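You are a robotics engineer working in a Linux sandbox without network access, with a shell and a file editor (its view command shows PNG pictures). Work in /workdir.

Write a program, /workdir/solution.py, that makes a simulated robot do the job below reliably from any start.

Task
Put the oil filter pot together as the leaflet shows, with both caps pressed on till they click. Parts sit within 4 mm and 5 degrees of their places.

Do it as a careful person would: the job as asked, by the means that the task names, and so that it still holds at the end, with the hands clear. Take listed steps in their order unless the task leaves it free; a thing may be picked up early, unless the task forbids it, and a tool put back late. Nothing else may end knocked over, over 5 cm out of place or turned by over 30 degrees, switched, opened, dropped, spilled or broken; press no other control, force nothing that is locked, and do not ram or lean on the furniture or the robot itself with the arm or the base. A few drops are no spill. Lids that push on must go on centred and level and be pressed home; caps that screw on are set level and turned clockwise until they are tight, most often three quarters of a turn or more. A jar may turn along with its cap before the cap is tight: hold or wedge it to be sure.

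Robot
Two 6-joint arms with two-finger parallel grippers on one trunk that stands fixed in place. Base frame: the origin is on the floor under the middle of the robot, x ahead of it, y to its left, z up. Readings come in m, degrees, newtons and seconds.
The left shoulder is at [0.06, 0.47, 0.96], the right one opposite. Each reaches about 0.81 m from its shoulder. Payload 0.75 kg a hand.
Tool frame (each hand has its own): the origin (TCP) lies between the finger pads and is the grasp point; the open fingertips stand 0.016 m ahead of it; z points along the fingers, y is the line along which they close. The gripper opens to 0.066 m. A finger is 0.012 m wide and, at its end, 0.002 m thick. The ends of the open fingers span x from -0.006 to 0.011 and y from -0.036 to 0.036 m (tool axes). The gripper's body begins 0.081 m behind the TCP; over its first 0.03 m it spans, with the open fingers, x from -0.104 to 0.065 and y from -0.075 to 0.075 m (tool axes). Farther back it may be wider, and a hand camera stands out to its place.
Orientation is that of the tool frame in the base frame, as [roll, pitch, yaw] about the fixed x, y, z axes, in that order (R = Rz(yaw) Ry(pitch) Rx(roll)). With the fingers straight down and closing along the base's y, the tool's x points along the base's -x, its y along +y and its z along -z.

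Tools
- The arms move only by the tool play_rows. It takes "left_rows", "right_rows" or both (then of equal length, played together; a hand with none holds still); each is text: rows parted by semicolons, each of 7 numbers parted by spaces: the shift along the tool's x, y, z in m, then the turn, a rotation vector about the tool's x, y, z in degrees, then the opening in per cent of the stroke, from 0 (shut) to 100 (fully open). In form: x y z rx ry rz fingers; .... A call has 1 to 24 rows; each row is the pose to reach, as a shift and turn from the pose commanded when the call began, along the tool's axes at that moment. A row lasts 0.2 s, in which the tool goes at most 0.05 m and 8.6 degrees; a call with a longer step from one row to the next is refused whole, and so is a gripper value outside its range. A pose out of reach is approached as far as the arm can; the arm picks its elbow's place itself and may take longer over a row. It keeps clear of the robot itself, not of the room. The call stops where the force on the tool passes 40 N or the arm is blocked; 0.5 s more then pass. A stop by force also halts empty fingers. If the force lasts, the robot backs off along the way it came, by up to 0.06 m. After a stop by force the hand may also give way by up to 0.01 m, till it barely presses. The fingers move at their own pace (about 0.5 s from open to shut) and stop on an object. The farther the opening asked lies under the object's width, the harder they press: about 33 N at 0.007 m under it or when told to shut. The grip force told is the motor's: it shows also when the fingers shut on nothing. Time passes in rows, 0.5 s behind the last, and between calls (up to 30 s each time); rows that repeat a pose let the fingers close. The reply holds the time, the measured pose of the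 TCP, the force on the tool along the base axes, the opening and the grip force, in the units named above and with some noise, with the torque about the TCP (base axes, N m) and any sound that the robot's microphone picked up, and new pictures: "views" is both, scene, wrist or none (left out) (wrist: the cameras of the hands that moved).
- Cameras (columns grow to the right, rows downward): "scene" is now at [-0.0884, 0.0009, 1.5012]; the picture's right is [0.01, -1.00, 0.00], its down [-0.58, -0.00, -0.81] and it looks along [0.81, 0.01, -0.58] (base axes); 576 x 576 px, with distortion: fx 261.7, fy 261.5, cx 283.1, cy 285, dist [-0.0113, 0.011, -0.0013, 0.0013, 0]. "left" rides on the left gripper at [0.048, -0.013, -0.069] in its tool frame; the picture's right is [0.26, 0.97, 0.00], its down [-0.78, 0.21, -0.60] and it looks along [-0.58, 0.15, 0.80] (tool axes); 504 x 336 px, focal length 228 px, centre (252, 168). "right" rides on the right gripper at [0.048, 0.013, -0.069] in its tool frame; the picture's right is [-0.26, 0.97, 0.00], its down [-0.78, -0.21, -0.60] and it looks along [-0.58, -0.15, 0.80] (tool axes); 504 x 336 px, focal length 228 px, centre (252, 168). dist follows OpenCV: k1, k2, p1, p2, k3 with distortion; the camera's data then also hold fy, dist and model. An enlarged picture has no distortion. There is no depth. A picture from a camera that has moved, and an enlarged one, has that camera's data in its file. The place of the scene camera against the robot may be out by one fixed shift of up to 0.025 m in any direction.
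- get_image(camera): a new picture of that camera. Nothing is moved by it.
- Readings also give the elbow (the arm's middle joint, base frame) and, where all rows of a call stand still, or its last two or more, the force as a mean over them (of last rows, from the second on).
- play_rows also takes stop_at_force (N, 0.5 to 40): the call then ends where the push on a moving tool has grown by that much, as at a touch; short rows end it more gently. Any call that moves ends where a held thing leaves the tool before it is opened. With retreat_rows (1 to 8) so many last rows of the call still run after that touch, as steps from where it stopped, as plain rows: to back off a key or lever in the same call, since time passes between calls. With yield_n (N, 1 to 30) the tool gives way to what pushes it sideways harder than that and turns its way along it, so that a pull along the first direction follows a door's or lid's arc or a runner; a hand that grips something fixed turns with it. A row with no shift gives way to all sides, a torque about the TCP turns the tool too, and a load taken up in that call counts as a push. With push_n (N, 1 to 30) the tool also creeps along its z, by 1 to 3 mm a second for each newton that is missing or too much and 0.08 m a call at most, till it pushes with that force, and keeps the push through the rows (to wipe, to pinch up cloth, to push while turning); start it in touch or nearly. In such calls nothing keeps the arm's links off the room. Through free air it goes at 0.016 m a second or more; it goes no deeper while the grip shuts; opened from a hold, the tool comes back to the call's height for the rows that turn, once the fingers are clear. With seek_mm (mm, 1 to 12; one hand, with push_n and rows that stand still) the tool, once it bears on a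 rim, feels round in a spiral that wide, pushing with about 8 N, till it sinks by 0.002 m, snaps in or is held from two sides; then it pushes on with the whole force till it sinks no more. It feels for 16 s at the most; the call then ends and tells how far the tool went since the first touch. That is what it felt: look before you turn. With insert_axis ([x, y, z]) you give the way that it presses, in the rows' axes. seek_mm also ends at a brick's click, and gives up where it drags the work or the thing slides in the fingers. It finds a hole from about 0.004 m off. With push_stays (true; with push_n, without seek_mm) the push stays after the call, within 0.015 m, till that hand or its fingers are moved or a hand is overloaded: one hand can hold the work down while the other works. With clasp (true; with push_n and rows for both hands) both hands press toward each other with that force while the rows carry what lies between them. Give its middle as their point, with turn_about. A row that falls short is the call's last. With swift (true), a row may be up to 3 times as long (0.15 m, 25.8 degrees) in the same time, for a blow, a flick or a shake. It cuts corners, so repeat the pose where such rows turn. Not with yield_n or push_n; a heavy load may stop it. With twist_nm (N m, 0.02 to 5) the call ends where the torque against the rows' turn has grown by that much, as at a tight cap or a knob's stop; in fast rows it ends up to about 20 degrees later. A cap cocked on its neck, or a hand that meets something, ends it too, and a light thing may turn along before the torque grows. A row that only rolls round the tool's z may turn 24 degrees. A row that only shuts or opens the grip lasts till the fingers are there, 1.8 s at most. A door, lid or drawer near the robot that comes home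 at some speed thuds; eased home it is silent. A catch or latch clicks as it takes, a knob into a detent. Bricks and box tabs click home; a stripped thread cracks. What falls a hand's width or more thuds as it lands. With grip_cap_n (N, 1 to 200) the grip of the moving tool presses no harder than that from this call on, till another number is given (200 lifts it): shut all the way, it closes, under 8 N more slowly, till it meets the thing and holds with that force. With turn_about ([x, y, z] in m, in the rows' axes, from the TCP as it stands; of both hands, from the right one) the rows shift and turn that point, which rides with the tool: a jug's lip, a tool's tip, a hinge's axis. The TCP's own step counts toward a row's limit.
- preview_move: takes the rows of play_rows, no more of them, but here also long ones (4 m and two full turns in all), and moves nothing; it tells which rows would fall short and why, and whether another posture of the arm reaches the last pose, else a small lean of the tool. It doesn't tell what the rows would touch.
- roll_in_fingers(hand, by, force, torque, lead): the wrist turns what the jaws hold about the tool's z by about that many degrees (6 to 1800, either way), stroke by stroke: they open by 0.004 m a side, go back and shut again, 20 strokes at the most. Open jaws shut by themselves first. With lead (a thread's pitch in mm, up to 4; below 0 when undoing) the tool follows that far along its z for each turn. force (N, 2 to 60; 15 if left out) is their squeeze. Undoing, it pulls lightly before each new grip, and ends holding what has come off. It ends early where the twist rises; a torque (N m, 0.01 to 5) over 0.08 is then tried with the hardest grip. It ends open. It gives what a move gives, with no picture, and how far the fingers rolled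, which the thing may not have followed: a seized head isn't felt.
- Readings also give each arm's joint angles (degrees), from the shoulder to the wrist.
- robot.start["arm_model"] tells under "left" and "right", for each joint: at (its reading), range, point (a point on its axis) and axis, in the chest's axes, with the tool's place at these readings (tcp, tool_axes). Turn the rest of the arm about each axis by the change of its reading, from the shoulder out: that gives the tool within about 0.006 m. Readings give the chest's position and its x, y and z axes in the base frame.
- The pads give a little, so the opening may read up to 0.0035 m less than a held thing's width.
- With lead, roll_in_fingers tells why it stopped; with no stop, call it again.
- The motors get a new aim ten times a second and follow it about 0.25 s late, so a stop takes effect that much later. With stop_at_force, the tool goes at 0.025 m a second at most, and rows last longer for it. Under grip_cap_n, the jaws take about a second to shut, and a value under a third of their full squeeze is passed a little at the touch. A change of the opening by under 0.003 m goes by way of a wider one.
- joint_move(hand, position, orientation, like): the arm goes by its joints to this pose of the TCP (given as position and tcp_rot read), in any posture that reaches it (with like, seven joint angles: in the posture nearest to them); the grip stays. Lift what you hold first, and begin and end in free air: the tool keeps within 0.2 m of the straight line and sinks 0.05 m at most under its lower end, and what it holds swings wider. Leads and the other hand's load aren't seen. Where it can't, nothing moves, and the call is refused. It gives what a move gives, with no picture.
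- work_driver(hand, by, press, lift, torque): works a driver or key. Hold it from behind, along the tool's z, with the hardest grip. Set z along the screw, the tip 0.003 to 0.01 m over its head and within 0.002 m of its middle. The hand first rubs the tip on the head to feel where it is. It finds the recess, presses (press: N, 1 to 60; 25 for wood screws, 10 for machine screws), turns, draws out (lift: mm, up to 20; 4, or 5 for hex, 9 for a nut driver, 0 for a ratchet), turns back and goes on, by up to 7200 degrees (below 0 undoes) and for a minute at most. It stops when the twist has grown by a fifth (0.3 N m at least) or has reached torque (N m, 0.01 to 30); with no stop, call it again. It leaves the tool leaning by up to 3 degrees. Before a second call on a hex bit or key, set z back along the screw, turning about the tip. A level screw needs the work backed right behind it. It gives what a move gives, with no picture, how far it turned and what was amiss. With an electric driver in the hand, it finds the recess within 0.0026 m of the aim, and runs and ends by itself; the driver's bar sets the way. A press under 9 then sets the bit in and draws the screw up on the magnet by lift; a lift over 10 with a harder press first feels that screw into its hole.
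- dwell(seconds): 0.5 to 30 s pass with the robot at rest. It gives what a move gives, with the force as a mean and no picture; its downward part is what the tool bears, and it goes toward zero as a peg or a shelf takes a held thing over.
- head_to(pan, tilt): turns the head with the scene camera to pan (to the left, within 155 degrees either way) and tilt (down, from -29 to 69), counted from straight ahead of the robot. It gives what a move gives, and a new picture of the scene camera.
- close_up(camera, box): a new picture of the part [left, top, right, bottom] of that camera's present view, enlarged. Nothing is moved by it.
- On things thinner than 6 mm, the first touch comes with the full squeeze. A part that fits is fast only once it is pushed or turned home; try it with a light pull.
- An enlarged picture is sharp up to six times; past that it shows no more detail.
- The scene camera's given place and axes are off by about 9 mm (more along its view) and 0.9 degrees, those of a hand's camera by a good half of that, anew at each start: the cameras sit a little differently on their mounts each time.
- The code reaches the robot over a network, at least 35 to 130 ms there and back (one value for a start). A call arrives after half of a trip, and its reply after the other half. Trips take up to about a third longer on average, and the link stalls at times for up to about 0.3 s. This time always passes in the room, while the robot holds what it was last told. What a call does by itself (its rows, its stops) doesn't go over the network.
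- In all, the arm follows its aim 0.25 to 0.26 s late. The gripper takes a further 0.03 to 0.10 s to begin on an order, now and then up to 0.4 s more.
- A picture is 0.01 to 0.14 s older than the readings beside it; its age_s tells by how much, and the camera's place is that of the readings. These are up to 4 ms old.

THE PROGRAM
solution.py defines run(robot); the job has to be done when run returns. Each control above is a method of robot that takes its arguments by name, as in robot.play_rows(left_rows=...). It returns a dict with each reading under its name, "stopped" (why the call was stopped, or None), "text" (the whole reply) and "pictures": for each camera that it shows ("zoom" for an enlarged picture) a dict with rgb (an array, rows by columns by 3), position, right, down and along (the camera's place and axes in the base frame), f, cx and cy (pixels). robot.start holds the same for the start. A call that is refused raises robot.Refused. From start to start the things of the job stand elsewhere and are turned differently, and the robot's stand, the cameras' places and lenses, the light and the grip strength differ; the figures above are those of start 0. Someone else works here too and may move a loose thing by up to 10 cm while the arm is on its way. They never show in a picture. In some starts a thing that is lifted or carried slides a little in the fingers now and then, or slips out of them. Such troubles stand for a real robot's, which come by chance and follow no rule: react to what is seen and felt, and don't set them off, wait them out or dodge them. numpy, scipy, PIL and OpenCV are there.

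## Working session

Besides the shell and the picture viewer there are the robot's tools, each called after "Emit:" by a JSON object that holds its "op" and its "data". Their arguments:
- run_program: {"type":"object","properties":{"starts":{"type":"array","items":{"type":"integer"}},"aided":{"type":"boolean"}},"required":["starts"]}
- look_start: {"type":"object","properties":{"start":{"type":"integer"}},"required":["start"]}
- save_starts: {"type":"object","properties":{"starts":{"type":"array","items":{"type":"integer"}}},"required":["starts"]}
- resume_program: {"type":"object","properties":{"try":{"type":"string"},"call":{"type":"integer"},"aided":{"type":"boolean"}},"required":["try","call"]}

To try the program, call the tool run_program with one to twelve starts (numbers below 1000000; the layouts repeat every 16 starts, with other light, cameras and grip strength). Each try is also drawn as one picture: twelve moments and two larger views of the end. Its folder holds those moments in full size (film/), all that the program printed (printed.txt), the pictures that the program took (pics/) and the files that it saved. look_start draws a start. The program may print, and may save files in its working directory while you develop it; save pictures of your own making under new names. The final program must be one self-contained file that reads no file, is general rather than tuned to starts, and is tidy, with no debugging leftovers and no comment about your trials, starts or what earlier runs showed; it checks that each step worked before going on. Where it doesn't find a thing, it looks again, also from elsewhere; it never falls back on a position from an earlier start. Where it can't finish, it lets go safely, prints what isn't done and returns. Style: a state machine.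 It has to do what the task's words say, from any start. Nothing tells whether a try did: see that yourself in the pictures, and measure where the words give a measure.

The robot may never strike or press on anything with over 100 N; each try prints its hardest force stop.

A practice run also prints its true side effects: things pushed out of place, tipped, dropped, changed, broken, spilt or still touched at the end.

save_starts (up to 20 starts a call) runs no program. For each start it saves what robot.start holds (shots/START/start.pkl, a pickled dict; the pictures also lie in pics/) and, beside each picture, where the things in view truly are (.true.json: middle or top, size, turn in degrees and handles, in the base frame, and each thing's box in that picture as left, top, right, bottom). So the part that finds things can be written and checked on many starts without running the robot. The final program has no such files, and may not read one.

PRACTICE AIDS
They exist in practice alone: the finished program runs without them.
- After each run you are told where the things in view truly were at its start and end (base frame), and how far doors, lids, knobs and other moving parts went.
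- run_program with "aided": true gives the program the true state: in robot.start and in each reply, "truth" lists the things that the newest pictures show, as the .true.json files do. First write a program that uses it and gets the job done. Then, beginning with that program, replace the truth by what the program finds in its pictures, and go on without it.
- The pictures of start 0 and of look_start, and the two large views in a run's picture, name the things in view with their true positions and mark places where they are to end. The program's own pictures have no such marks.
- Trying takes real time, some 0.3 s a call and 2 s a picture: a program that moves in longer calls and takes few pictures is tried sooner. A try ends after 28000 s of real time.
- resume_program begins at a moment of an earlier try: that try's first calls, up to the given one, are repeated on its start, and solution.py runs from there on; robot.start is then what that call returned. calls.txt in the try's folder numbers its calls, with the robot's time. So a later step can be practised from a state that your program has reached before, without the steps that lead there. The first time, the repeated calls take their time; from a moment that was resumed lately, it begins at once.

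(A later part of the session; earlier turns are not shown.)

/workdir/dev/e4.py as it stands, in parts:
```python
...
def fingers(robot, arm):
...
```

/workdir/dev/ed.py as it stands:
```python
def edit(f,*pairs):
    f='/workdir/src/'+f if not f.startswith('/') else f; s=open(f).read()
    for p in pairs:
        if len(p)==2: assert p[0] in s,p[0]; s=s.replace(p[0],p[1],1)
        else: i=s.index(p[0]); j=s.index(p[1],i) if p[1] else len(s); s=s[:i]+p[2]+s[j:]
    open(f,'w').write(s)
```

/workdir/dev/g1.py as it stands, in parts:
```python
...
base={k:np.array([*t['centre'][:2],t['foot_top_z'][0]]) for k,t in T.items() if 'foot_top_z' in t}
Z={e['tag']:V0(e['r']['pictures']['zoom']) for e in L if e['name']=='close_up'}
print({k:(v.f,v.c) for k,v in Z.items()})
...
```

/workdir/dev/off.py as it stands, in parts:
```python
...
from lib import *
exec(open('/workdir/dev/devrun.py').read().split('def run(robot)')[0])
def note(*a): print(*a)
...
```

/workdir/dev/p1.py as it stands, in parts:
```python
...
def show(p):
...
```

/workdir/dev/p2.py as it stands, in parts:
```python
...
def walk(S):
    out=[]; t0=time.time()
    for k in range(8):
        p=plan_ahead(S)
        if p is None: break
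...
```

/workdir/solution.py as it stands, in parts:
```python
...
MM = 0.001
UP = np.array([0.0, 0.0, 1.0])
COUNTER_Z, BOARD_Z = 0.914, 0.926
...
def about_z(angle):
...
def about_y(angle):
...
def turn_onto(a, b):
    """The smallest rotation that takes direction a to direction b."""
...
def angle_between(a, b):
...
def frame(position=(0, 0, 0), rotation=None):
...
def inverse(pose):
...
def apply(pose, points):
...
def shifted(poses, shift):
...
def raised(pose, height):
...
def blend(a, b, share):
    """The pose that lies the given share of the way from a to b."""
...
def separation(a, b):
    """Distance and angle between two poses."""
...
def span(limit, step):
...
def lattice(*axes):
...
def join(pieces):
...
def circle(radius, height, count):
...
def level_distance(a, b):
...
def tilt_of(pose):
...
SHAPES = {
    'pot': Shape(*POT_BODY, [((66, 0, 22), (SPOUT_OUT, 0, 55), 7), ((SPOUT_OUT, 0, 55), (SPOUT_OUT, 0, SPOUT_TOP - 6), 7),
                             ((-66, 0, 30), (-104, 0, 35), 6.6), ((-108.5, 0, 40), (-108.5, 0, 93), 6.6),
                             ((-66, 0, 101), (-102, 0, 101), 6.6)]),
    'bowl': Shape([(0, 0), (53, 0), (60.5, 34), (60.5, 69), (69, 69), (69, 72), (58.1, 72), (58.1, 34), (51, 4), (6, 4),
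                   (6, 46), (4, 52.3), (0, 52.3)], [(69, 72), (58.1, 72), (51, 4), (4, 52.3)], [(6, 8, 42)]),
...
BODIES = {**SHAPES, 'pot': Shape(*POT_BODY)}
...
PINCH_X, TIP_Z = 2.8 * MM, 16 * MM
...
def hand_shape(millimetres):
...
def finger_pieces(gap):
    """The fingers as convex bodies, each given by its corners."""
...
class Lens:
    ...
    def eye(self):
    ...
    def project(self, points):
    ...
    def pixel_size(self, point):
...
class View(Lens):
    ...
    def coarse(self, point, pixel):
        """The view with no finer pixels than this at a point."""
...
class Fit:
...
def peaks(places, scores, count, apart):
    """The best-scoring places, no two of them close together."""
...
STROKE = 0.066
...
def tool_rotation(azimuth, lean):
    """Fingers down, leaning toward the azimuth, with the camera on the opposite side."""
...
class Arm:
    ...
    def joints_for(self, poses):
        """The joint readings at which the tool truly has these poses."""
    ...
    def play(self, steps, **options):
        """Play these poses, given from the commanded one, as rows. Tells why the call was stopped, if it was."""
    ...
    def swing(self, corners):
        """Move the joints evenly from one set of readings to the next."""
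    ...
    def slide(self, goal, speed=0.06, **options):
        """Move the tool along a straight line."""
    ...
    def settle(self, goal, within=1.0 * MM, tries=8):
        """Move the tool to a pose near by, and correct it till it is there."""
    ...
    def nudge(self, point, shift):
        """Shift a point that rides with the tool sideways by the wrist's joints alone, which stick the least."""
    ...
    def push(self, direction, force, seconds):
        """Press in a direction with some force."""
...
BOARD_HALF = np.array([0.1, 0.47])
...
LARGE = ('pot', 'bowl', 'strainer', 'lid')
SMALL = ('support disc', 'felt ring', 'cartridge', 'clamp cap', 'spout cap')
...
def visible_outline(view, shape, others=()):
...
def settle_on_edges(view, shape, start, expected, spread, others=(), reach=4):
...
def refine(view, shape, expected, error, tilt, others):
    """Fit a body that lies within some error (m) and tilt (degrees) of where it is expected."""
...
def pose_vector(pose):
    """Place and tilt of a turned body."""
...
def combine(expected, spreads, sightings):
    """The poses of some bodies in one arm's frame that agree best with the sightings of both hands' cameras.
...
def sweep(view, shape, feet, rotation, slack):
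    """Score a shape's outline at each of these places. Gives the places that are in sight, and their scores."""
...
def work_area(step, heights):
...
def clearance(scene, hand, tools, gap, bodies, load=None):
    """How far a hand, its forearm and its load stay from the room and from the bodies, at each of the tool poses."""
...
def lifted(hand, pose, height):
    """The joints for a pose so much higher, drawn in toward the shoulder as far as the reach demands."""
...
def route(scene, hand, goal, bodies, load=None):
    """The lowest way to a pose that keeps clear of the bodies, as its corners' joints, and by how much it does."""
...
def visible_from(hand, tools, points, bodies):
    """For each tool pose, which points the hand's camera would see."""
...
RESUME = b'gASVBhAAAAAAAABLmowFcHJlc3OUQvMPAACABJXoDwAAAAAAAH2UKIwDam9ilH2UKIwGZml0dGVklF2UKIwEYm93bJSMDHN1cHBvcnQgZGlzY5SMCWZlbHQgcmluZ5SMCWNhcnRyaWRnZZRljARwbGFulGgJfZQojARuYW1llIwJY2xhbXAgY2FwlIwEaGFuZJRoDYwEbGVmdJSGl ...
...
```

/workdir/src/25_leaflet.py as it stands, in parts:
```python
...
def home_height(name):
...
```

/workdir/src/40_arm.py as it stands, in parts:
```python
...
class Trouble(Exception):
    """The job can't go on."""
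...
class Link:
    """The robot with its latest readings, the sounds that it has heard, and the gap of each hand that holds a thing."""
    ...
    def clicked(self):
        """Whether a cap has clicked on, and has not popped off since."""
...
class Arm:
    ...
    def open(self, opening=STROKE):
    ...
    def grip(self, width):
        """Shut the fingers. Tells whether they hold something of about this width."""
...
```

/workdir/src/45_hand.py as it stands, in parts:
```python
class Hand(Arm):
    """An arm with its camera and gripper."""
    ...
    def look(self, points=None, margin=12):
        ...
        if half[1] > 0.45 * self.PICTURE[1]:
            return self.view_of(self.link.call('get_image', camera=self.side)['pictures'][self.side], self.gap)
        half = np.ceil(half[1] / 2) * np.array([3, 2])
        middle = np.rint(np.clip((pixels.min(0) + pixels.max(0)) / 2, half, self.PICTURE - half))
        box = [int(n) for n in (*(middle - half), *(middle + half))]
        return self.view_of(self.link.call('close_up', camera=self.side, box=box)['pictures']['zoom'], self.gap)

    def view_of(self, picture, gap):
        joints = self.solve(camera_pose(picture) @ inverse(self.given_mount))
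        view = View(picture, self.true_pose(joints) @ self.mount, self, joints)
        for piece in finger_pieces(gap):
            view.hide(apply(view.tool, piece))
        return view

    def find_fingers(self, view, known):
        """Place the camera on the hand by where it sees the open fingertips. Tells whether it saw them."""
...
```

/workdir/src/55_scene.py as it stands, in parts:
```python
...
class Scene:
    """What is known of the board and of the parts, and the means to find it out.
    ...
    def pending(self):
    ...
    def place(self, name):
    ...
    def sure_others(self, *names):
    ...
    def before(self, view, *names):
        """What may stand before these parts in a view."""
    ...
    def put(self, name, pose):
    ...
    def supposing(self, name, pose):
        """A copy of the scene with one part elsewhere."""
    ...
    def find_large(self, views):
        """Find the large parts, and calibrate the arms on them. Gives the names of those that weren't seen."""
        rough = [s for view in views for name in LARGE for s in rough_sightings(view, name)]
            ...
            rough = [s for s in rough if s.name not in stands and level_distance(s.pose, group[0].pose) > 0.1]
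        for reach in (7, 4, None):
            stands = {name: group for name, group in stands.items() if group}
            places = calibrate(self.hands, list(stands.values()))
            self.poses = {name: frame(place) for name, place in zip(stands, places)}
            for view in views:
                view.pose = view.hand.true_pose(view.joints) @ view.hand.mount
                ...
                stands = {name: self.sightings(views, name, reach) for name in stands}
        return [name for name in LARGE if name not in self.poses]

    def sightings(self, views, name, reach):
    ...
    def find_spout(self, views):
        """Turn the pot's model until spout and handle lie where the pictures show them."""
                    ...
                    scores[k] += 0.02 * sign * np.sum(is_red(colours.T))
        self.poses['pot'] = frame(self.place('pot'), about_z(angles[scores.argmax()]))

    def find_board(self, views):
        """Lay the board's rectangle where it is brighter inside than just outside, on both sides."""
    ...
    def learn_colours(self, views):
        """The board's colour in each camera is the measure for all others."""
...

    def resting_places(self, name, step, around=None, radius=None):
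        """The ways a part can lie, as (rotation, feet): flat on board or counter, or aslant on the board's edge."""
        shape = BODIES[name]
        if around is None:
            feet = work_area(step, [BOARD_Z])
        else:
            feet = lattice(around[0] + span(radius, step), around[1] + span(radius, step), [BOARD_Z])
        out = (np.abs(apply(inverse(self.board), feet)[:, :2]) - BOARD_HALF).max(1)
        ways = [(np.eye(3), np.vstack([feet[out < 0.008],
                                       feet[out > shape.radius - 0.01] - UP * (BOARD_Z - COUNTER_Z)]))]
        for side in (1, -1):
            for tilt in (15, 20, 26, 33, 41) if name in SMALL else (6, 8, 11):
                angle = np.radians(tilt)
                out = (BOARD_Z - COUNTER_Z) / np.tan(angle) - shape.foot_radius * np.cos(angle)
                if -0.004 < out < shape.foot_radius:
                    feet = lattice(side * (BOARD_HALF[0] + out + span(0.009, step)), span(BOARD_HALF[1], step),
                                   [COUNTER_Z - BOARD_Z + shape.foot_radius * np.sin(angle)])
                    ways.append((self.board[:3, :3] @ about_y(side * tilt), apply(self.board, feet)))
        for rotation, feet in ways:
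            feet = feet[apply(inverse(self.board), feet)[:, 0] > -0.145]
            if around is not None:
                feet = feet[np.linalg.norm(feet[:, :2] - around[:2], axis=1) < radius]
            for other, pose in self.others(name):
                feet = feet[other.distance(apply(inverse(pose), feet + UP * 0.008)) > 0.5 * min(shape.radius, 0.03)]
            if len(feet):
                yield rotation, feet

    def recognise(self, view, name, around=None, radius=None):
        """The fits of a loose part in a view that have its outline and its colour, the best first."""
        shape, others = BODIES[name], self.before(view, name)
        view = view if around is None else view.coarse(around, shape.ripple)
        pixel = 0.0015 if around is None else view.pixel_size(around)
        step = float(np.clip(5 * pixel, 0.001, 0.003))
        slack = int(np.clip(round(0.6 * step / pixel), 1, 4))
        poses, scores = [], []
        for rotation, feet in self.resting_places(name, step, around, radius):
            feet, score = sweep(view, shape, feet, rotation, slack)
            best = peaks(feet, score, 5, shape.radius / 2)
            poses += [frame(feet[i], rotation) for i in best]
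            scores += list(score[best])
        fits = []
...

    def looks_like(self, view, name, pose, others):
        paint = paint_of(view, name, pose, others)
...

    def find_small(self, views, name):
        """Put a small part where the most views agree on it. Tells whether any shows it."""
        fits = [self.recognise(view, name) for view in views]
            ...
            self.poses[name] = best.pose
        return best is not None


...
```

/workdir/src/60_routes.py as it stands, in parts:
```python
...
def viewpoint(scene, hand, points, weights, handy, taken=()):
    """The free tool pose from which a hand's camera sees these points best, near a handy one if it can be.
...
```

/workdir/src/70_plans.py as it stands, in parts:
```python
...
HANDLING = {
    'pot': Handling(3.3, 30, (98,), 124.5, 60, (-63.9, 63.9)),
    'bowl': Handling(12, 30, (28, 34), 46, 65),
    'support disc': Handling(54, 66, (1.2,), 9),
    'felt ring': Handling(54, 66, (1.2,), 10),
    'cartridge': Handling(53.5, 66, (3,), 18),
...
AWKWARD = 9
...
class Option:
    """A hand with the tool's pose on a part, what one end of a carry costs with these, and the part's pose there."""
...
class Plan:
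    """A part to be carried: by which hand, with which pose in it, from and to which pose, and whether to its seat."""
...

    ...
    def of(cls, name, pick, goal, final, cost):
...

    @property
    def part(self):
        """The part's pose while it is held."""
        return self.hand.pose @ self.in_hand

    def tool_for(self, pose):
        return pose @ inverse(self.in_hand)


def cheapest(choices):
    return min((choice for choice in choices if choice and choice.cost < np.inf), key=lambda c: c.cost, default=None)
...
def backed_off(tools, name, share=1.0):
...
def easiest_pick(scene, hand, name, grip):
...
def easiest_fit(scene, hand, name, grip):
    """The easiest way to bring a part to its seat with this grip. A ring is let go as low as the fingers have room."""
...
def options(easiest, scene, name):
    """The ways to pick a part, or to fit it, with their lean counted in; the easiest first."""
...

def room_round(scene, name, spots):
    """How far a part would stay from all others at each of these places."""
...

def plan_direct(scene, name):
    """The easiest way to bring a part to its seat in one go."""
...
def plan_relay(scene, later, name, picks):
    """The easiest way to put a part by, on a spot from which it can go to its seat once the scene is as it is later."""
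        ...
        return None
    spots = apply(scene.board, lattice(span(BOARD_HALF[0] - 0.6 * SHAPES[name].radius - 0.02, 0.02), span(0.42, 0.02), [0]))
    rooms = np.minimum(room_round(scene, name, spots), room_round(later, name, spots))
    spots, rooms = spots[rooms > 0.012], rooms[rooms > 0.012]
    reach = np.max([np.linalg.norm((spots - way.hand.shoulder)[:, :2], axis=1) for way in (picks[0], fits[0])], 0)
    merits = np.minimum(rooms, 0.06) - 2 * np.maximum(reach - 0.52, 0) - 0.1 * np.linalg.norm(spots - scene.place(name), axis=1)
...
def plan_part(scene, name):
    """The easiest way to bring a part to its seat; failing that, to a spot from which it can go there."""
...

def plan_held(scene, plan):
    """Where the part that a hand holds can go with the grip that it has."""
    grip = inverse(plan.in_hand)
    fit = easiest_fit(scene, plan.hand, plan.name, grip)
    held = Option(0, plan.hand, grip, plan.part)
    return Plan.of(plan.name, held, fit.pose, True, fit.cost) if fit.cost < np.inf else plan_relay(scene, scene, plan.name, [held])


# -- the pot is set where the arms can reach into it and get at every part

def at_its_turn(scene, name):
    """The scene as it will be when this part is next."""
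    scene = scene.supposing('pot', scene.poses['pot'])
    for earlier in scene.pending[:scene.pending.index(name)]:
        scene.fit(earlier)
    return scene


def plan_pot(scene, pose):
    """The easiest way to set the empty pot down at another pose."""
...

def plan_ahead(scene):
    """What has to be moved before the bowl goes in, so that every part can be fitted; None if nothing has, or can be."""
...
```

```bash
cd /workdir/dev && python3 - <<'E'
from ed import edit
edit('70_plans.py',("def plan_ahead(",None,'''def plan_ahead(scene, intended):
    """What has to be moved next, before the bowl goes in, so that every part can be fitted; and where the pot is to
    stand in the end. A pose that was intended for it before is kept if it will do. Gives no plan if none helps."""
    names, courses = scene.pending, []
    if rehearse(scene, scene.poses['pot'], names, None)[0] < np.inf:
        return None, None
    picks = {name: options(easiest_pick, scene, name) for name in names}
    for pose in [intended] * (intended is not None) + pot_places(scene, [name for name in names if not picks[name]])[:40]:
        cost, relays = rehearse(scene, pose, names, picks)
        move = plan_pot(scene, pose) if cost < np.inf else None
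        courses += [(cost + move.cost, [*relays, move][0], pose)] if move else []
        if len(courses) == (1 if pose is intended else 3):
            break
    return min(courses, key=lambda course: course[0])[1:] if courses else (None, None)
'''))
edit('p2.py'.join(['/workdir/dev/','']),("    out=[]; t0=time.time()","    out=[]; t0=time.time(); I=None"),("p=plan_ahead(S)","p,I=plan_ahead(S,I)"))
edit('55_scene.py',("    def resting_places(","    def looks_like(",'''    def resting_places(self, name, step, around=None, radius=None):
        """The ways a part can lie, as (rotation, feet): flat on board or counter, or aslant on the board's edge.

        A part that is fitted goes wherever the pot can.
        """
        shape, height = (BODIES['pot'], home_height(name) * MM) if name in self.fitted else (BODIES[name], 0)
        if around is None:
            feet = work_area(step, [BOARD_Z])
        else:
            feet = lattice(around[0] + span(radius, step), around[1] + span(radius, step), [BOARD_Z])
        out = (np.abs(apply(inverse(self.board), feet)[:, :2]) - BOARD_HALF).max(1)
        ways = [(np.eye(3), np.vstack([feet[out < 0.008],
                                       feet[out > shape.foot_radius - 0.01] - UP * (BOARD_Z - COUNTER_Z)]))]
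        for side in (1, -1):
            for tilt in (15, 20, 26, 33, 41) if name in SMALL else (6, 8, 11):
                angle = np.radians(tilt)
                out = (BOARD_Z - COUNTER_Z) / np.tan(angle) - shape.foot_radius * np.cos(angle)
                if -0.004 < out < shape.foot_radius:
                    feet = lattice(side * (BOARD_HALF[0] + out + span(0.009, step)), span(BOARD_HALF[1], step),
                                   [COUNTER_Z - BOARD_Z + shape.foot_radius * np.sin(angle)])
                    ways.append((self.board[:3, :3] @ about_y(side * tilt), apply(self.board, feet)))
        for rotation, feet in ways:
            feet = feet[apply(inverse(self.board), feet)[:, 0] > -0.145]
            if around is not None:
                feet = feet[np.linalg.norm(feet[:, :2] - around[:2], axis=1) < radius]
            for other, pose in self.sure_others(name):
                feet = feet[other.distance(apply(inverse(pose), feet + UP * 0.008)) > 0.5 * min(shape.radius, 0.03)]
            if len(feet):
                yield rotation, feet + rotation[:, 2] * height

    def recognise(self, view, name, around=None, radius=None):
        """The fits of a part in a view that have its outline and its colour, the best first."""
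        shape, others = BODIES[name], self.before(view, name)
        view = view if around is None else view.coarse(around, shape.ripple)
        pixel = 0.0015 if around is None else view.pixel_size(around)
        step = float(np.clip(5 * pixel, 0.001, 0.003))
        slack = int(np.clip(round(0.6 * step / pixel), 1, 4))
        poses, scores = [], []
        for rotation, feet in self.resting_places(name, step, around, radius):
            feet, score = sweep(view, shape, feet, rotation, slack)
            best = peaks(feet, score, 5, shape.radius / 2)
            poses += [frame(feet[i], rotation) for i in best]
            scores += list(score[best])
        fits = [settle_on_edges(view, shape, poses[i], poses[i], [0.004, 0.004, 0.002, 2.5, 2.5, 1], others, 2 * slack + 2)
                for i in peaks(np.reshape(poses, (-1, 4, 4))[:, :3, 3], np.array(scores), 5, 0.003)]
        return sorted((fit for fit in fits if self.accepts(view, name, fit)), key=lambda fit: -fit.score)

    def pinpoint(self, view, name, pose):
        """A part's pose in a view that shows closely where it is expected; None if it isn't there."""
        poses = [fit.pose for fit in self.recognise(view, name, pose[:3, 3], 0.02)[:1]] + [pose]
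        fits = [refine(view, BODIES[name], start, 0.005, 1.5, self.before(view, name)) for start in poses]
        fits = [fit for fit in fits if fit.support > 0.55 and self.accepts(view, name, fit)]
        if not fits:
            return None
        found = max(fits, key=lambda fit: fit.score).pose
        return frame(found[:3, 3], turn_onto(pose[:3, 2], found[:3, 2]) @ pose[:3, :3])

    def accepts(self, view, name, fit):
        return fit.support > 0.45 and fit.seen > 0.4 and self.looks_like(view, name, fit.pose, self.before(view, name))

'''),
("        self.poses['pot'] = frame(self.place('pot'), about_z(angles[scores.argmax()]))","        self.put('pot', frame(self.place('pot'), about_z(angles[scores.argmax()])))"),
("        \"\"\"Put a small part where the most views agree on it. Tells whether any shows it.\"\"\"","        \"\"\"Put a small part where the most views agree on it. It counts as lost unless they show it clearly.\"\"\""),
("        return best is not None\n","        if most < 0.35:\n            self.lost.add(name)\n"),
("Find the large parts, and calibrate the arms on them. Gives the names of those that weren't seen.","Find the large parts, and calibrate the arms on them."),
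("        return [name for name in LARGE if name not in self.poses]\n",""),
("        for reach in (7, 4, None):\n            stands = {name: group for name, group in stands.items() if group}\n","        for reach in (7, 4, None):\n            stands = {name: group for name, group in stands.items() if group}\n            if not stands:\n                return\n"))
edit('45_hand.py',("    def view_of(",'''    def close_up(self, box):
        return self.view_of(self.link.call('close_up', camera=self.side, box=box)['pictures']['zoom'], self.gap)

    def view_of('''),
("        box = [int(n) for n in (*(middle - half), *(middle + half))]\n        return self.view_of(self.link.call('close_up', camera=self.side, box=box)['pictures']['zoom'], self.gap)",
 "        return self.close_up([int(n) for n in (*(middle - half), *(middle + half))])"),
("['pictures'][self.side], self.gap)","['pictures'][self.side])"),("['pictures']['zoom'], self.gap)","['pictures']['zoom'])"),
("def view_of(self, picture, gap):","def view_of(self, picture):"),("for piece in finger_pieces(gap):\n            view.hide","for piece in finger_pieces(self.gap):\n            view.hide"))
E
cat > ../src/80_job.py <<'E'


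# ---------------------------------------------------------------- the job

# Tool poses as x, y, z, azimuth and lean: where each hand waits, and from where it first looks over the board.
PARKED = {'left': (0.34, 0.50, 1.30, -15, 65), 'right': (0.30, -0.36, 1.32, 20, 65)}
SURVEY = {'left': [(0.34, 0.30, 1.18, -90, 30), (0.48, 0.31, 1.15, -80, 10), (0.42, 0.42, 1.17, -90, 0),
                   (0.39, 0.37, 1.16, 50, -10), (0.47, 0.38, 1.19, 100, -20)],
          'right': [(0.28, -0.23, 1.18, 20, 15), (0.32, -0.23, 1.2, 0, 15), (0.32, -0.15, 1.14, 70, 0),
                    (0.41, -0.17, 1.14, 80, 15)]}
# How often a state may be entered for one part.
PATIENCE = 24


class State(Enum):
    CALIBRATE = auto()
    SURVEY = auto()
    CHOOSE = auto()
    SEARCH = auto()
    APPROACH = auto()
    GRASP = auto()
    SET_DOWN = auto()
    CARRY = auto()
    ALIGN = auto()
    INSERT = auto()
    PRESS = auto()
    RELEASE = auto()
    INSPECT = auto()
    RECOVER = auto()
    GIVE_UP = auto()
    WITHDRAW = auto()
    DONE = auto()


def stance(x, y, z, azimuth, lean):
    return frame((x, y, z), tool_rotation(azimuth, lean))


def rim_points(name, pose, rims=None):
    """Points just outside a part's rims."""
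    return np.vstack([apply(pose, circle(radius + 0.002, height + 0.002, 12)) for radius, height in SHAPES[name].rims[:rims]])


class Job:
    """The state machine. Each state is a method of that name, which gives the next state.

    plan is the carry at hand, host the pose of its seat as the working hand sees it, and watching the hands that look on.
    """

    def __init__(self, robot):
        self.link = Link(robot)
        self.hands = [Hand(self.link, side) for side in ('left', 'right')]
        self.scene = Scene(self.hands)
        self.plan = self.host = self.pot_goal = self.trouble = None
        self.watching, self.counts = [], Counter()

    def step(self, state):
        try:
            if self.count(state) > PATIENCE:
                raise Trouble(f'the step {state.name} did not work in {PATIENCE} tries')
            return getattr(self, state.name.lower())()
        except Dropped:
            return State.WITHDRAW if self.trouble else State.RECOVER
        except Trouble as trouble:
            print(f'Trouble: {trouble}.')
            self.trouble = trouble
            return {State.GIVE_UP: State.WITHDRAW, State.WITHDRAW: State.DONE}.get(state, State.GIVE_UP)

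    def count(self, event):
        """Count an event, and tell how often it has happened since the last part was fitted."""
        self.counts[event, len(self.scene.fitted)] += 1
        return self.counts[event, len(self.scene.fitted)]

    # -- moving and looking

    def go(self, hand, goal):
        """Bring a hand to a pose by a free way, and check that it got there."""
        scene, plan = self.scene, self.plan
        for _ in range(3):
            corners, spare = route(scene, hand, goal, self.obstacles(hand), plan if hand.holding else None)
            note('go', hand.side, corners and len(corners), round(spare * 1000) if corners else None)
            if spare < -0.025:
                break
            stopped = hand.swing(corners)
            if separation(hand.pose, goal)[0] < 0.02:
                return
            note('short', stopped, self.link.readings['text'][-300:])
            if stopped:
                hand.slide(raised(hand.pose, 0.05))
        raise Trouble(f'the {hand.side} hand finds no free way')

    def obstacles(self, hand):
        scene, plan = self.scene, self.plan
        if self.link.holds:
            scene.put(plan.name, plan.part)
        return scene.others(plan.name if hand.holding else None) + scene.partner(hand).bodies

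    def travel(self, hand, goal, *beyond):
        """Like go, but the other hand first makes room on the way there and for the poses beyond."""
        scene, partner, load = self.scene, self.scene.partner(hand), self.plan if hand.holding else None
        if not partner.holding and separation(partner.pose, stance(*PARKED[partner.side]))[0] > 0.05:
            way = [blend(hand.pose, goal, share) for share in (0.25, 0.5, 0.75, 1)] + list(beyond)
            rooms = [clearance(scene, hand, way, STROKE, bodies, load) for bodies in (partner.bodies, [])]
            if (rooms[0] < np.minimum(rooms[1], 0.015)).any():
                self.go(partner, stance(*PARKED[partner.side]))
        self.go(hand, goal)

    def face(self, hand, points, handy, taken=()):
        """Bring a free hand to where it sees these points well."""
        self.obstacles(hand)
        merit, tool, seen = viewpoint(self.scene, hand, points, np.ones(len(points)), handy, taken)
        note('face', hand.side, round(merit, 2), seen is not None and seen.mean().round(2))
        hand.opening = STROKE
        if tool is not None and separation(tool, hand.pose)[0] > 0.002:
            self.travel(hand, tool)

    def look(self, hand, points=None):
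        view = hand.look(points)
        view.bystanders = self.scene.partner(hand).bodies
        return view

    def look_closely(self, hand, name, pose):
        """The pose of a part that is expected at about this one, from an enlarged picture; None if it isn't there."""
        shape = SHAPES[name]
        view = self.look(hand, np.vstack([apply(pose, circle(shape.radius + 0.018, z, 12)) for z in (0, shape.height)]))
        found = self.scene.pinpoint(view, name, pose)
        note('closely', hand.side, name, found is not None and ((pose_vector(found) - pose_vector(pose)) * [1e3, 1e3, 1e3, 1, 1]).round(1))
        sketch(view, name, Fit(pose if found is None else found), [])
        return found

    # -- the part and its seat

    @property
    def seat(self):
        return SEATS[self.plan.name]

    def on_axis(self, height):
        """The point on the seat's axis at a height in mm above the pot's foot."""
        return apply(self.host, UP * (height - home_height(self.seat.host)) * MM)

    def height_of(self, part):
        return apply(inverse(self.host), part[:3, 3])[2] / MM + home_height(self.seat.host)

    def offset_of(self, part):
        """The shift that brings a part's foot onto the seat's axis."""
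        return self.on_axis(self.height_of(part)) - part[:3, 3]

    def misfit_of(self, part):
        """How far a part is off the seat's axis, in mm and in degrees."""
        return np.linalg.norm(self.offset_of(part)) / MM, angle_between(part[:3, 2], self.host[:3, 2])

    def over_seat(self, height):
        """The tool's pose that holds the part level on its seat's axis at this height."""
        part = self.plan.part
        return self.plan.tool_for(frame(self.on_axis(height), turn_onto(part[:3, 2], self.host[:3, 2]) @ part[:3, :3]))

    def measure(self, part, error):
        """See where a part and its seat are. Gives the part's pose, or None, and whether the seat was seen."""
        plan, scene = self.plan, self.scene
        names, expected, sightings = (plan.name, self.seat.host), [part, self.host], []
        for hand in self.watching:
            foreign, poses = hand is not plan.hand, list(expected)
            view = self.look(hand, np.vstack([rim_points(*pair) for pair in zip(names, poses)]))
            for index, name in enumerate(names):
                others = scene.before(view, *names, 'pot') + [(SHAPES[names[1 - index]], poses[1 - index])]
                others += [(BODIES['pot'], scene.poses['pot'])] * ('pot' not in names)
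                fit = refine(view, BODIES[name], poses[index], error + 0.004 * foreign, (5, 1.5)[index], others)
                if index == 0 and fit.support < 0.6 and plan.hand.holding:
                    fit = max([fit] + [refine(view, BODIES[name], pose, 0.012, 6, others) for pose in plan.swivels()],
                              key=lambda fit: fit.support * (fit.seen > 0.2))
                note('  ', hand.side, name, 'sup %.2f seen %.2f' % (fit.support, fit.seen), ((pose_vector(fit.pose) - pose_vector(expected[index])) * [1e3, 1e3, 1e3, 1, 1]).round(1))
                sketch(view, name, fit, others)
                if fit.support > 0.55 and fit.seen > 0.2:
                    poses[index] = fit.pose
                    sightings.append((index, SHAPES[name].radius, view, fit, foreign))
        seen = [index for index, *_ in sightings]
        part, self.host = combine(expected, [[0.01] * 3 + [10, 10], [error] * 3 + [0.7, 0.7]], sightings)
        note('measured', seen, (self.offset_of(part) * 1000).round(1), round(self.height_of(part), 1), round(self.misfit_of(part)[1], 1))
        return part if 0 in seen else None, 1 in seen

    def call_observer(self):
        """Bring the other hand to where it sees the part and its seat."""
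        plan, observer = self.plan, self.scene.partner(self.plan.hand)
        worker = hand_shape(round(HANDLING[plan.name].opening))
        taken = [(worker, plan.tool_for(plan.goal)), (worker, raised(plan.hand.pose, 0.02))]
        self.face(observer, np.vstack([rim_points(plan.name, plan.part, 2), rim_points(self.seat.host, self.host, 2),
                                       rim_points(self.seat.host, self.host, 1)]), observer.pose, taken)
        self.watching = [plan.hand, observer]

    def lose(self, name):
        self.scene.lost.add(name)
        return State.CHOOSE

    # -- the states

    def calibrate(self):
        """Find how each camera sits on its hand."""
        for hand in self.hands:
            for swerve in (0, -25, 25):
                x, y, z, azimuth, lean = PARKED[hand.side]
                hand.swing([hand.joints_for(stance(x, y, z, azimuth + swerve, lean - abs(swerve)))])
                if hand.find_fingers(hand.look(), False) and hand.find_fingers(hand.close_up([102, 30, 402, 230]), True):
                    break
            else:
                raise Trouble(f"the {hand.side} camera doesn't show the fingers")
        return State.SURVEY

    def survey(self):
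        """Look over the board, calibrate the arms, and find the parts."""
        scene, views = self.scene, []
        for shift in ((0, 0, 0), (0.03, -0.05, 0.01), (-0.03, 0.05, 0.03)):
            for hand in self.hands:
                for spot in SURVEY[hand.side]:
                    hand.swing([lifted(hand, shifted(stance(*spot), shift), 0)])
                    views.append(hand.look())
                if scene.poses or hand is self.hands[0]:
                    hand.swing([hand.joints_for(stance(*PARKED[hand.side]))])
            scene.find_large(views)
            if all(name in scene.poses for name in LARGE):
                break
        if 'pot' not in scene.poses:
            raise Trouble("the pot isn't to be seen")
        scene.find_spout(views)
        scene.find_board(views)
        scene.learn_colours(views)
        for name in SMALL:
            scene.find_small([view for view in views if level_distance(view.pose, scene.poses.get('bowl', view.pose)) < 0.5], name)
        scene.lost.update(name for name in SEATS if name not in scene.poses)
        note({name: (pose[:3, 3] * 1000).round().tolist() for name, pose in scene.poses.items()}, scene.lost)
        return State.CHOOSE

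    def choose(self):
        """Decide what to carry next, and where to."""
        scene = self.scene
        if scene.lost:
            return State.SEARCH
        if not scene.pending:
            return State.WITHDRAW
        name, plan = scene.pending[0], None
        if self.link.holds:
            plan = plan_held(scene, self.plan)
        elif not scene.fitted and self.counts['pot moved', 0] < 3:
            plan, self.pot_goal = plan_ahead(scene, self.pot_goal)
        if not plan and not self.link.holds:
            plan = plan_part(scene, name)
        if not plan:
            raise Trouble(f'there is no way to bring the {name} to its place')
        self.plan = plan
        note('PLAN', plan.name, plan.hand.side, plan.final, round(plan.cost, 1), 'lean', round(180 - tilt_of(plan.in_hand)), (plan.goal[:3, 3] * 1000).round())
        if self.link.holds:
            return State.CARRY if plan.final else State.SET_DOWN
        return State.APPROACH

    def search(self):
        """Look for a lost part, first near where it was and then everywhere, till a close look confirms it."""
        scene = self.scene
        name = next(name for name in SHAPES if name in scene.lost)
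        shown = scene.crown if name == 'pot' else name
        spots = np.vstack([feet for _, feet in scene.resting_places(shown, 0.03)][:1]) + UP * (SHAPES[shown].height + 0.004)
        chances = 0.02 + 0.05 * (np.abs(apply(inverse(scene.board), spots)[:, 0]) < 0.16)
        if name in scene.poses:
            chances += np.interp(np.linalg.norm((spots - scene.place(name))[:, :2], axis=1), (0.02, 0.05, 0.11, 0.15), (8, 1, 1, 0))
        for _ in range(14):
            apart = np.linalg.norm(spots[:, None] - spots, axis=2)
            near = apart[((apart < 0.1) @ chances).argmax()] < 0.16
            choices = [(*viewpoint(scene, hand, spots[near], chances[near], hand.pose), hand)
                       for hand in self.hands if not hand.holding]
            merit, tool, seen, hand = max(choices, key=lambda choice: choice[0])
            chances[near] *= 0.7
            if tool is None:
                continue
            chances[np.flatnonzero(near)[seen]] *= 0.2
            note('search', name, hand.side, round(merit, 2), seen.mean().round(2), np.average(spots[near], 0).round(2))
            hand.opening = STROKE
            if separation(tool, hand.pose)[0] > 0.002:
                self.travel(hand, tool)
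            view = self.look(hand)
            for fit in scene.recognise(view, shown)[:2]:
                found = self.look_closely(hand, shown, fit.pose)
                if found is not None:
                    scene.put(name, found @ frame(-UP * home_height(shown) * MM) if name == 'pot' else found)
                    if name == 'pot':
                        scene.find_spout([view])
                    return State.CHOOSE
        raise Trouble(f"the {name} isn't to be found")

    def approach(self):
        """Bring the open hand over the part, and check that the part lies as was thought."""
        plan, scene = self.plan, self.scene
        hand, name = plan.hand, plan.name
        hover, rim = backed_off(plan.tool_for(plan.start), name), rim_points(name, plan.start, 1)
        hand.opening = STROKE
        in_sight = visible_from(hand, [hover], rim, scene.sure_others(name)).mean() > 0.6
        if in_sight:
            self.travel(hand, hover, plan.tool_for(plan.start))
        else:
            self.face(hand, rim, hover)
        found = self.look_closely(hand, name, plan.start)
        if found is None:
            return self.lose(name)
        scene.put(name, found)
        distance, angle = separation(found, plan.start)
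        if distance > 0.008 or angle > 6:
            return State.CHOOSE
        plan.start = found
        if not in_sight:
            self.travel(hand, backed_off(plan.tool_for(found), name), plan.tool_for(found))
        return State.GRASP

    def grasp(self):
        """Go down round the part, grip it, and lift it."""
        plan = self.plan
        hand, name, handling, pick = plan.hand, plan.name, HANDLING[plan.name], plan.tool_for(plan.start)
        hand.opening = handling.opening * MM
        hand.settle(backed_off(pick, name, 0.8), 2 * MM, 3)
        hand.slide(backed_off(pick, name, 0.5))
        stopped = hand.slide(raised(pick, 0.003), 0.025, stop_at_force=12)
        if not stopped or separation(hand.pose, pick)[0] < 0.008:
            hand.settle(pick, 1.2 * MM, 3)
            hand.grip(handling.width * MM)
        note('down', bool(stopped), ((hand.pose - pick)[:3, 3] * 1000).round(1), hand.gap, hand.holding)
        if not hand.holding:
            hand.open(handling.opening * MM)
            hand.slide(backed_off(pick, name))
            return self.lose(name)
        centred = plan.in_hand[1, 3]
        plan.in_hand = inverse(hand.pose) @ plan.start
        plan.in_hand[1, 3] = centred
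        seated = name in SEATS and level_distance(plan.start, seat_pose(self.scene.poses['pot'], name)) < 0.03
        top = seat_pose(self.scene.poses['pot'], name, self.seat.entry + HEADROOM)[2, 3] if seated else 0
        hand.slide(raised(hand.pose, max(0.025, top - plan.start[2, 3])))
        return State.CARRY if plan.final else State.SET_DOWN

    def set_down(self):
        """Put the part down on the board."""
        plan = self.plan
        hand, down = plan.hand, plan.tool_for(plan.goal)
        self.travel(hand, raised(down, 0.025), down)
        hand.slide(raised(down, 0.012))
        stopped = hand.slide(raised(down, -0.004), 0.025, stop_at_force=7)
        note('set down', bool(stopped), ((hand.pose - down)[:3, 3] * 1000).round(1), hand.gap)
        self.scene.put(plan.name, shifted(plan.goal, (plan.part - plan.goal)[:3, 3] * [1, 1, 0]))
        hand.open(HANDLING[plan.name].opening * MM)
        hand.slide(backed_off(hand.pose, plan.name))
        if plan.name == 'pot':
            self.count('pot moved')
            return self.lose('pot')
        return State.CHOOSE

    def carry(self):
        """Bring the part over its seat. The other hand looks on where the part hides its seat or has little play."""
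        plan, pot = self.plan, self.scene.poses['pot']
        self.host = seat_pose(pot, plan.name, home_height(self.seat.host))
        self.watching, self.link.sounds = [plan.hand], []
        waiting = raised(plan.goal, (self.seat.entry + HEADROOM - self.height_of(plan.goal)) * MM)
        self.travel(plan.hand, plan.tool_for(waiting), plan.tool_for(plan.goal))
        if plan.name in LARGE or self.seat.play < 3:
            self.call_observer()
        return State.ALIGN

    def align(self):
        """Measure how the part lies in the hand and over its seat, and correct till it is level and centred just above."""
        plan, seat, hand = self.plan, self.seat, self.plan.hand
        for turn_ in range(6):
            part, host_seen = self.measure(plan.part, 0.004 if turn_ else 0.009)
            if part is None or not (host_seen or turn_):
                return self.unseen(part)
            slid = separation(part, plan.part)
            plan.in_hand = inverse(hand.pose) @ part
            if slid[0] > 0.008 or slid[1] > 8:
                return State.CHOOSE
            (off, tilt), above = self.misfit_of(part), self.height_of(part) - seat.entry
            if above < 11 and off < seat.play * (0.4 + 0.1 * turn_) and tilt < 2.5 + turn_ / 2:
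                return State.INSERT
            if above > 10 or off > 5 or tilt > 2.5:
                for height in (13, 6):
                    hand.slide(self.over_seat(seat.entry + height))
            for _ in range(6):
                if self.misfit_of(plan.part)[0] < 0.3 * seat.play:
                    break
                hand.nudge(plan.part[:3, 3], 0.8 * self.offset_of(plan.part))
                note('nudged', (self.offset_of(plan.part) * 1000).round(1), round(self.height_of(plan.part), 1))
        hand.slide(self.over_seat(seat.entry + HEADROOM))
        return State.ALIGN

    def unseen(self, part):
        """What to do when the held part, or else its seat, didn't show."""
        plan = self.plan
        if len(self.watching) == 1:
            self.call_observer()
            return State.ALIGN
        if part is not None:
            return self.lose('pot')
        self.plan = plan_relay(self.scene, self.scene, plan.name, [plan.hold]) or plan
        return State.CARRY if self.plan.final else State.SET_DOWN

    def insert(self):
        """Lower the part onto its seat, and feel that it goes on."""
        plan, seat, hand = self.plan, self.seat, self.plan.hand
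        depth = self.height_of(plan.goal) if seat.release else seat.home - 3
        for _ in range(3):
            stopped = hand.slide(shifted(hand.pose, self.on_axis(depth) - plan.part[:3, 3]), 0.02, stop_at_force=7)
            note('inserted', bool(stopped), round(self.height_of(plan.part), 1), round(depth, 1), self.link.readings[hand.side + '_ft_force'], (self.offset_of(plan.part) * 1000).round(1), self.link.clicked)
            if not stopped or not seat.home + 3 < self.height_of(plan.part) < seat.entry - 3:
                break
        if self.height_of(plan.part) > max(seat.entry - 3.5, depth + 4):
            hand.slide(raised(hand.pose, (seat.entry + 12 - self.height_of(plan.part)) * MM))
            return State.ALIGN
        return State.PRESS if plan.name in CAPS else State.RELEASE

    def press(self):
        """Press a cap, harder and harder, till it clicks."""
        plan, seat, hand = self.plan, self.seat, self.plan.hand
        for force in (9, 12, 15, 18, 22):
            if self.link.clicked or self.height_of(plan.part) < seat.home - 4:
                break
            hand.push(-UP, force, 1.6)
            note('push', force, round(self.height_of(plan.part), 1), self.link.readings[hand.side + '_ft_force'], (self.offset_of(plan.part) * 1000).round(1), self.link.clicked)
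        hand.push(-UP, 2, 1.6)
        note('eased', round(self.height_of(plan.part), 1), self.link.readings[hand.side + '_ft_force'], self.link.clicked)
        if self.link.clicked:
            return State.RELEASE
        hand.slide(raised(hand.pose, (seat.entry + HEADROOM - self.height_of(plan.part)) * MM))
        return State.ALIGN

    def release(self):
        """Let go, and rise clear of the part."""
        plan, hand = self.plan, self.plan.hand
        hand.open(HANDLING[plan.name].opening * MM)
        hand.slide(raised(hand.pose, (self.seat.entry + HEADROOM + 10 - self.height_of(plan.part)) * MM))
        return State.INSPECT

    def inspect(self):
        """Check that the part sits in its place. One that lies amiss is picked up again."""
        plan, seat, scene = self.plan, self.seat, self.scene
        home = frame(self.on_axis(seat.home), self.host[:3, :3])
        scene.put(plan.name, home)
        plan.hand.open()
        part, _ = self.measure(home, 0.005)
        if part is None:
            self.face(plan.hand, rim_points(plan.name, home, 1), plan.hand.pose)
            part, _ = self.measure(home, 0.009)
        if part is None:
            sits = plan.name in CAPS and self.link.clicked
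        else:
            (off, tilt), high = self.misfit_of(part), self.height_of(part) - seat.home
            sits = off < 4 and (high < 8 and tilt < 8 if plan.name in SMALL else high < 3 and tilt < 2.8)
            sits &= self.link.clicked or plan.name not in CAPS
            scene.put(plan.name, part)
        note('SITS', plan.name, sits, self.link.clicked)
        if not sits:
            return self.lose(plan.name) if part is None else State.CHOOSE
        if seat.host != 'spout':
            scene.put('pot', shifted(scene.poses['pot'], (self.on_axis(0) - scene.place('pot')) * [1, 1, 0]))
        scene.fit(plan.name)
        return State.CHOOSE

    def recover(self):
        """After a part has slipped out: see whether it fell into place, else look for it below where it was lost."""
        plan, scene = self.plan, self.scene
        hand, part = plan.hand, plan.part
        note('DROPPED', plan.name, (part[:3, 3] * 1000).round(), self.link.readings['stopped'], self.link.sounds)
        hand.open(HANDLING[plan.name].opening * MM)
        if plan.final and level_distance(part, plan.goal) < 0.015:
            hand.slide(raised(hand.pose, max(self.seat.entry + HEADROOM + 10 - self.height_of(part), 0) * MM))
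            return State.INSPECT
        hand.slide(raised(hand.pose, 0.03))
        scene.put(plan.name, frame((*part[:2, 3], BOARD_Z)))
        return self.lose(plan.name)

    def give_up(self):
        """Put down what a hand still holds."""
        if self.link.holds:
            self.plan = plan_set_aside(self.scene, self.plan)
            self.set_down()
        return State.WITHDRAW

    def withdraw(self):
        """Take the hands clear, and tell what isn't done."""
        if self.scene.pending:
            print('Not done:', ', '.join(self.scene.pending) + ' not in place.')
        else:
            print('Done: all parts are in place, and both caps have clicked.')
        for hand in self.hands if self.scene.board is not None else ():
            if not hand.holding:
                self.go(hand, stance(*PARKED[hand.side]))
        return State.DONE


def run(robot):
    job, state = Job(robot), State.CALIBRATE
    while state is not State.DONE:
        state = job.step(state)
E
python3 - <<'E'
from ed import edit
edit('70_plans.py',("    def tool_for(self, pose):",'''    @property
    def hold(self):
        return Option(0, self.hand, inverse(self.in_hand), self.part)

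    def swivels(self):
        """Poses that the held part may have if it has turned between the fingers."""
        pinch = frame((PINCH_X, 0, TIP_Z / 2))
        return [self.hand.pose @ pinch @ frame(rotation=about_y(angle)) @ inverse(pinch) @ self.in_hand for angle in span(36, 12)]

    def tool_for(self, pose):'''),
("def plan_held(","# -- the pot is set",'''def plan_held(scene, plan):
    """Where the part that a hand holds can go with the grip that it has."""
    fit = easiest_fit(scene, plan.hand, plan.name, plan.hold.grip)
    if fit.cost < np.inf:
        return Plan.of(plan.name, plan.hold, fit.pose, True, fit.cost)
    return plan_relay(scene, scene, plan.name, [plan.hold])


def plan_set_aside(scene, plan):
    """The nearest free spot for the part that a hand holds; failing that, the one that it came from."""
    spots = free_spots(plan.name, scene)[0]
    for spot in spots[np.argsort(np.linalg.norm(spots - plan.start[:3, 3], axis=1))][:40]:
        down = easiest_pick(scene.supposing(plan.name, frame(spot)), plan.hand, plan.name, plan.hold.grip)
        if down.cost < AWKWARD:
            return Plan.of(plan.name, plan.hold, down.pose, False, down.cost)
    return Plan.of(plan.name, plan.hold, plan.start, False, AWKWARD)


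'''),
("def room_round(","def plan_direct(",'''def free_spots(name, *scenes):
    """The places on the board where a part would stand free in all of these scenes, and the room round each."""
    radius = SHAPES[name].radius
    spots = apply(scenes[0].board, lattice(span(BOARD_HALF[0] - 0.6 * radius - 0.02, 0.02), span(0.42, 0.02), [0]))
    skins = np.vstack([apply(pose, shape.skin) for scene in scenes for shape, pose in scene.others(name)])
    rooms = np.linalg.norm(spots[:, None, :2] - skins[:, :2], axis=2).min(1) - radius
    return spots[rooms > 0.012], rooms[rooms > 0.012]


'''),
("    spots = apply(scene.board, lattice(span(BOARD_HALF[0] - 0.6 * SHAPES","    reach = np.max(","    spots, rooms = free_spots(name, scene, later)\n"))
E
cat > devrun.py <<'E'


# ---- development wrapper (not part of the final program)
import pickle as _pickle, base64 as _b64, time as _time, traceback as _tb
np.set_printoptions(suppress=True, linewidth=200, legacy='1.25')
class Recorder:
    def __init__(s, robot):
        s._r = robot; s.start = robot.start; s.Refused = robot.Refused; s.log = []; s.truth = {}; s.tag = None; s.notes = []; s.snaps = []; s.sketches = []
        s._note('start', {}, robot.start)
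    def _note(s, name, kw, r):
        r = dict(r); r['pictures'] = {c: {**{k: v for k, v in p.items() if k != 'rgb'}, 'png': cv2.imencode('.png', p['rgb'])[1]} for c, p in (r.get('pictures') or {}).items()}
        s.log.append(dict(name=name, kw=kw, r=r, tag=s.tag))
        if r.get('heard'): note('HEARD', r['heard'])
        for k in r:
            if 'reach' in k: note('REACH', k, r[k])
    def __getattr__(s, name):
        def call(**kw):
            r = getattr(s._r, name)(**kw); s._note(name, kw, r); return r
        return call
    def save(s):
        _pickle.dump(s.log, open('log.pkl', 'wb')); _pickle.dump(s.snaps, open('snaps.pkl', 'wb')); _pickle.dump(s.sketches, open('sketches.pkl', 'wb'))
        open('notes.txt', 'w').write('\n'.join(s.notes) + '\n')
_rec = None
_first = 0
def note(*a):
    if _rec: _rec.notes.append('%d ' % (len(_rec.log) - 1 + _first) + ' '.join(map(str, a)))
def sketch(view, name, fit, others):
    p = visible_outline(view, BODIES[name], others)(fit.pose)[0]
    _rec.sketches.append((len(_rec.log) - 1, name, view.project(apply(fit.pose, p)), fit.pose, view.pose))
def _freeze(x):
    if isinstance(x, Hand): return ('hand', x.side)
    if isinstance(x, Plan): return ('plan', {k: _freeze(v) for k, v in vars(x).items()})
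    if isinstance(x, list): return [_freeze(v) for v in x]
    if isinstance(x, Counter): return ('counter', {(str(k[0]), k[1]): v for k, v in x.items()})
    if isinstance(x, Exception): return str(x)
    return x
def _thaw(x, job):
    if isinstance(x, list): return [_thaw(v, job) for v in x]
    if isinstance(x, tuple) and x and isinstance(x[0], str):
        if x[0] == 'hand': return next(h for h in job.hands if h.side == x[1])
        if x[0] == 'plan': return Plan(**{k: _thaw(v, job) for k, v in x[1].items()})
        if x[0] == 'counter': return Counter({(State[k[0][6:]] if k[0].startswith('State.') else k[0], k[1]): v for k, v in x[1].items()})
    return x
def _snap(job):
    return _pickle.dumps(dict(job={k: _freeze(v) for k, v in vars(job).items() if k not in ('hands', 'scene', 'link')},
        scene={k: v for k, v in vars(job.scene).items() if k != 'hands'}, link=dict(sounds=job.link.sounds, holds=job.link.holds),
        hands=[{k: v for k, v in vars(h).items() if k != 'link'} for h in job.hands]))
def _restore(robot, blob):
    d = _pickle.loads(blob); start = robot.start
    robot.start = {**start, 'pictures': {s: dict(position=[0, 0, 0], right=[1, 0, 0], down=[0, 1, 0], along=[0, 0, 1]) for s in ('left', 'right')}}
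    job = Job(robot)
    for h, v in zip(job.hands, d['hands']): vars(h).update(v)
    vars(job.scene).update(d['scene']); vars(job.link).update(d['link']); vars(job).update({k: _thaw(v, job) for k, v in d['job'].items()})
    return job
def run(robot):
    global _rec, _first
    _rec = Recorder(robot); t0 = _time.time()
    try:
        if 'RESUME' in globals():
            _first, state, blob, readings = _pickle.loads(_b64.b64decode(RESUME)); state = State[state]
            if 'left_position' not in _rec.start: _rec.start = {**readings, **_rec.start}
            job = _restore(_rec, blob)
        else: job, state = Job(_rec), State.CALIBRATE
        while state is not State.DONE:
            _rec.tag = state.name; _rec.snaps.append((len(_rec.log) - 1 + _first, state.name, _snap(job), {k: v for k, v in job.link.readings.items() if k != 'pictures'}))
            note('==', state.name, '%.0fs cpu %.0f' % (_time.time() - t0, _time.process_time()))
            if 'STOP' in globals() and STOP(job, state): break
            state = job.step(state)
        note('END', job.trouble)
    except Exception:
        note(_tb.format_exc()); raise
    finally: _rec.save()
E
cd ..; dev/mk.sh && wc -l solution.py
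```

```text
2230 solution.py
```

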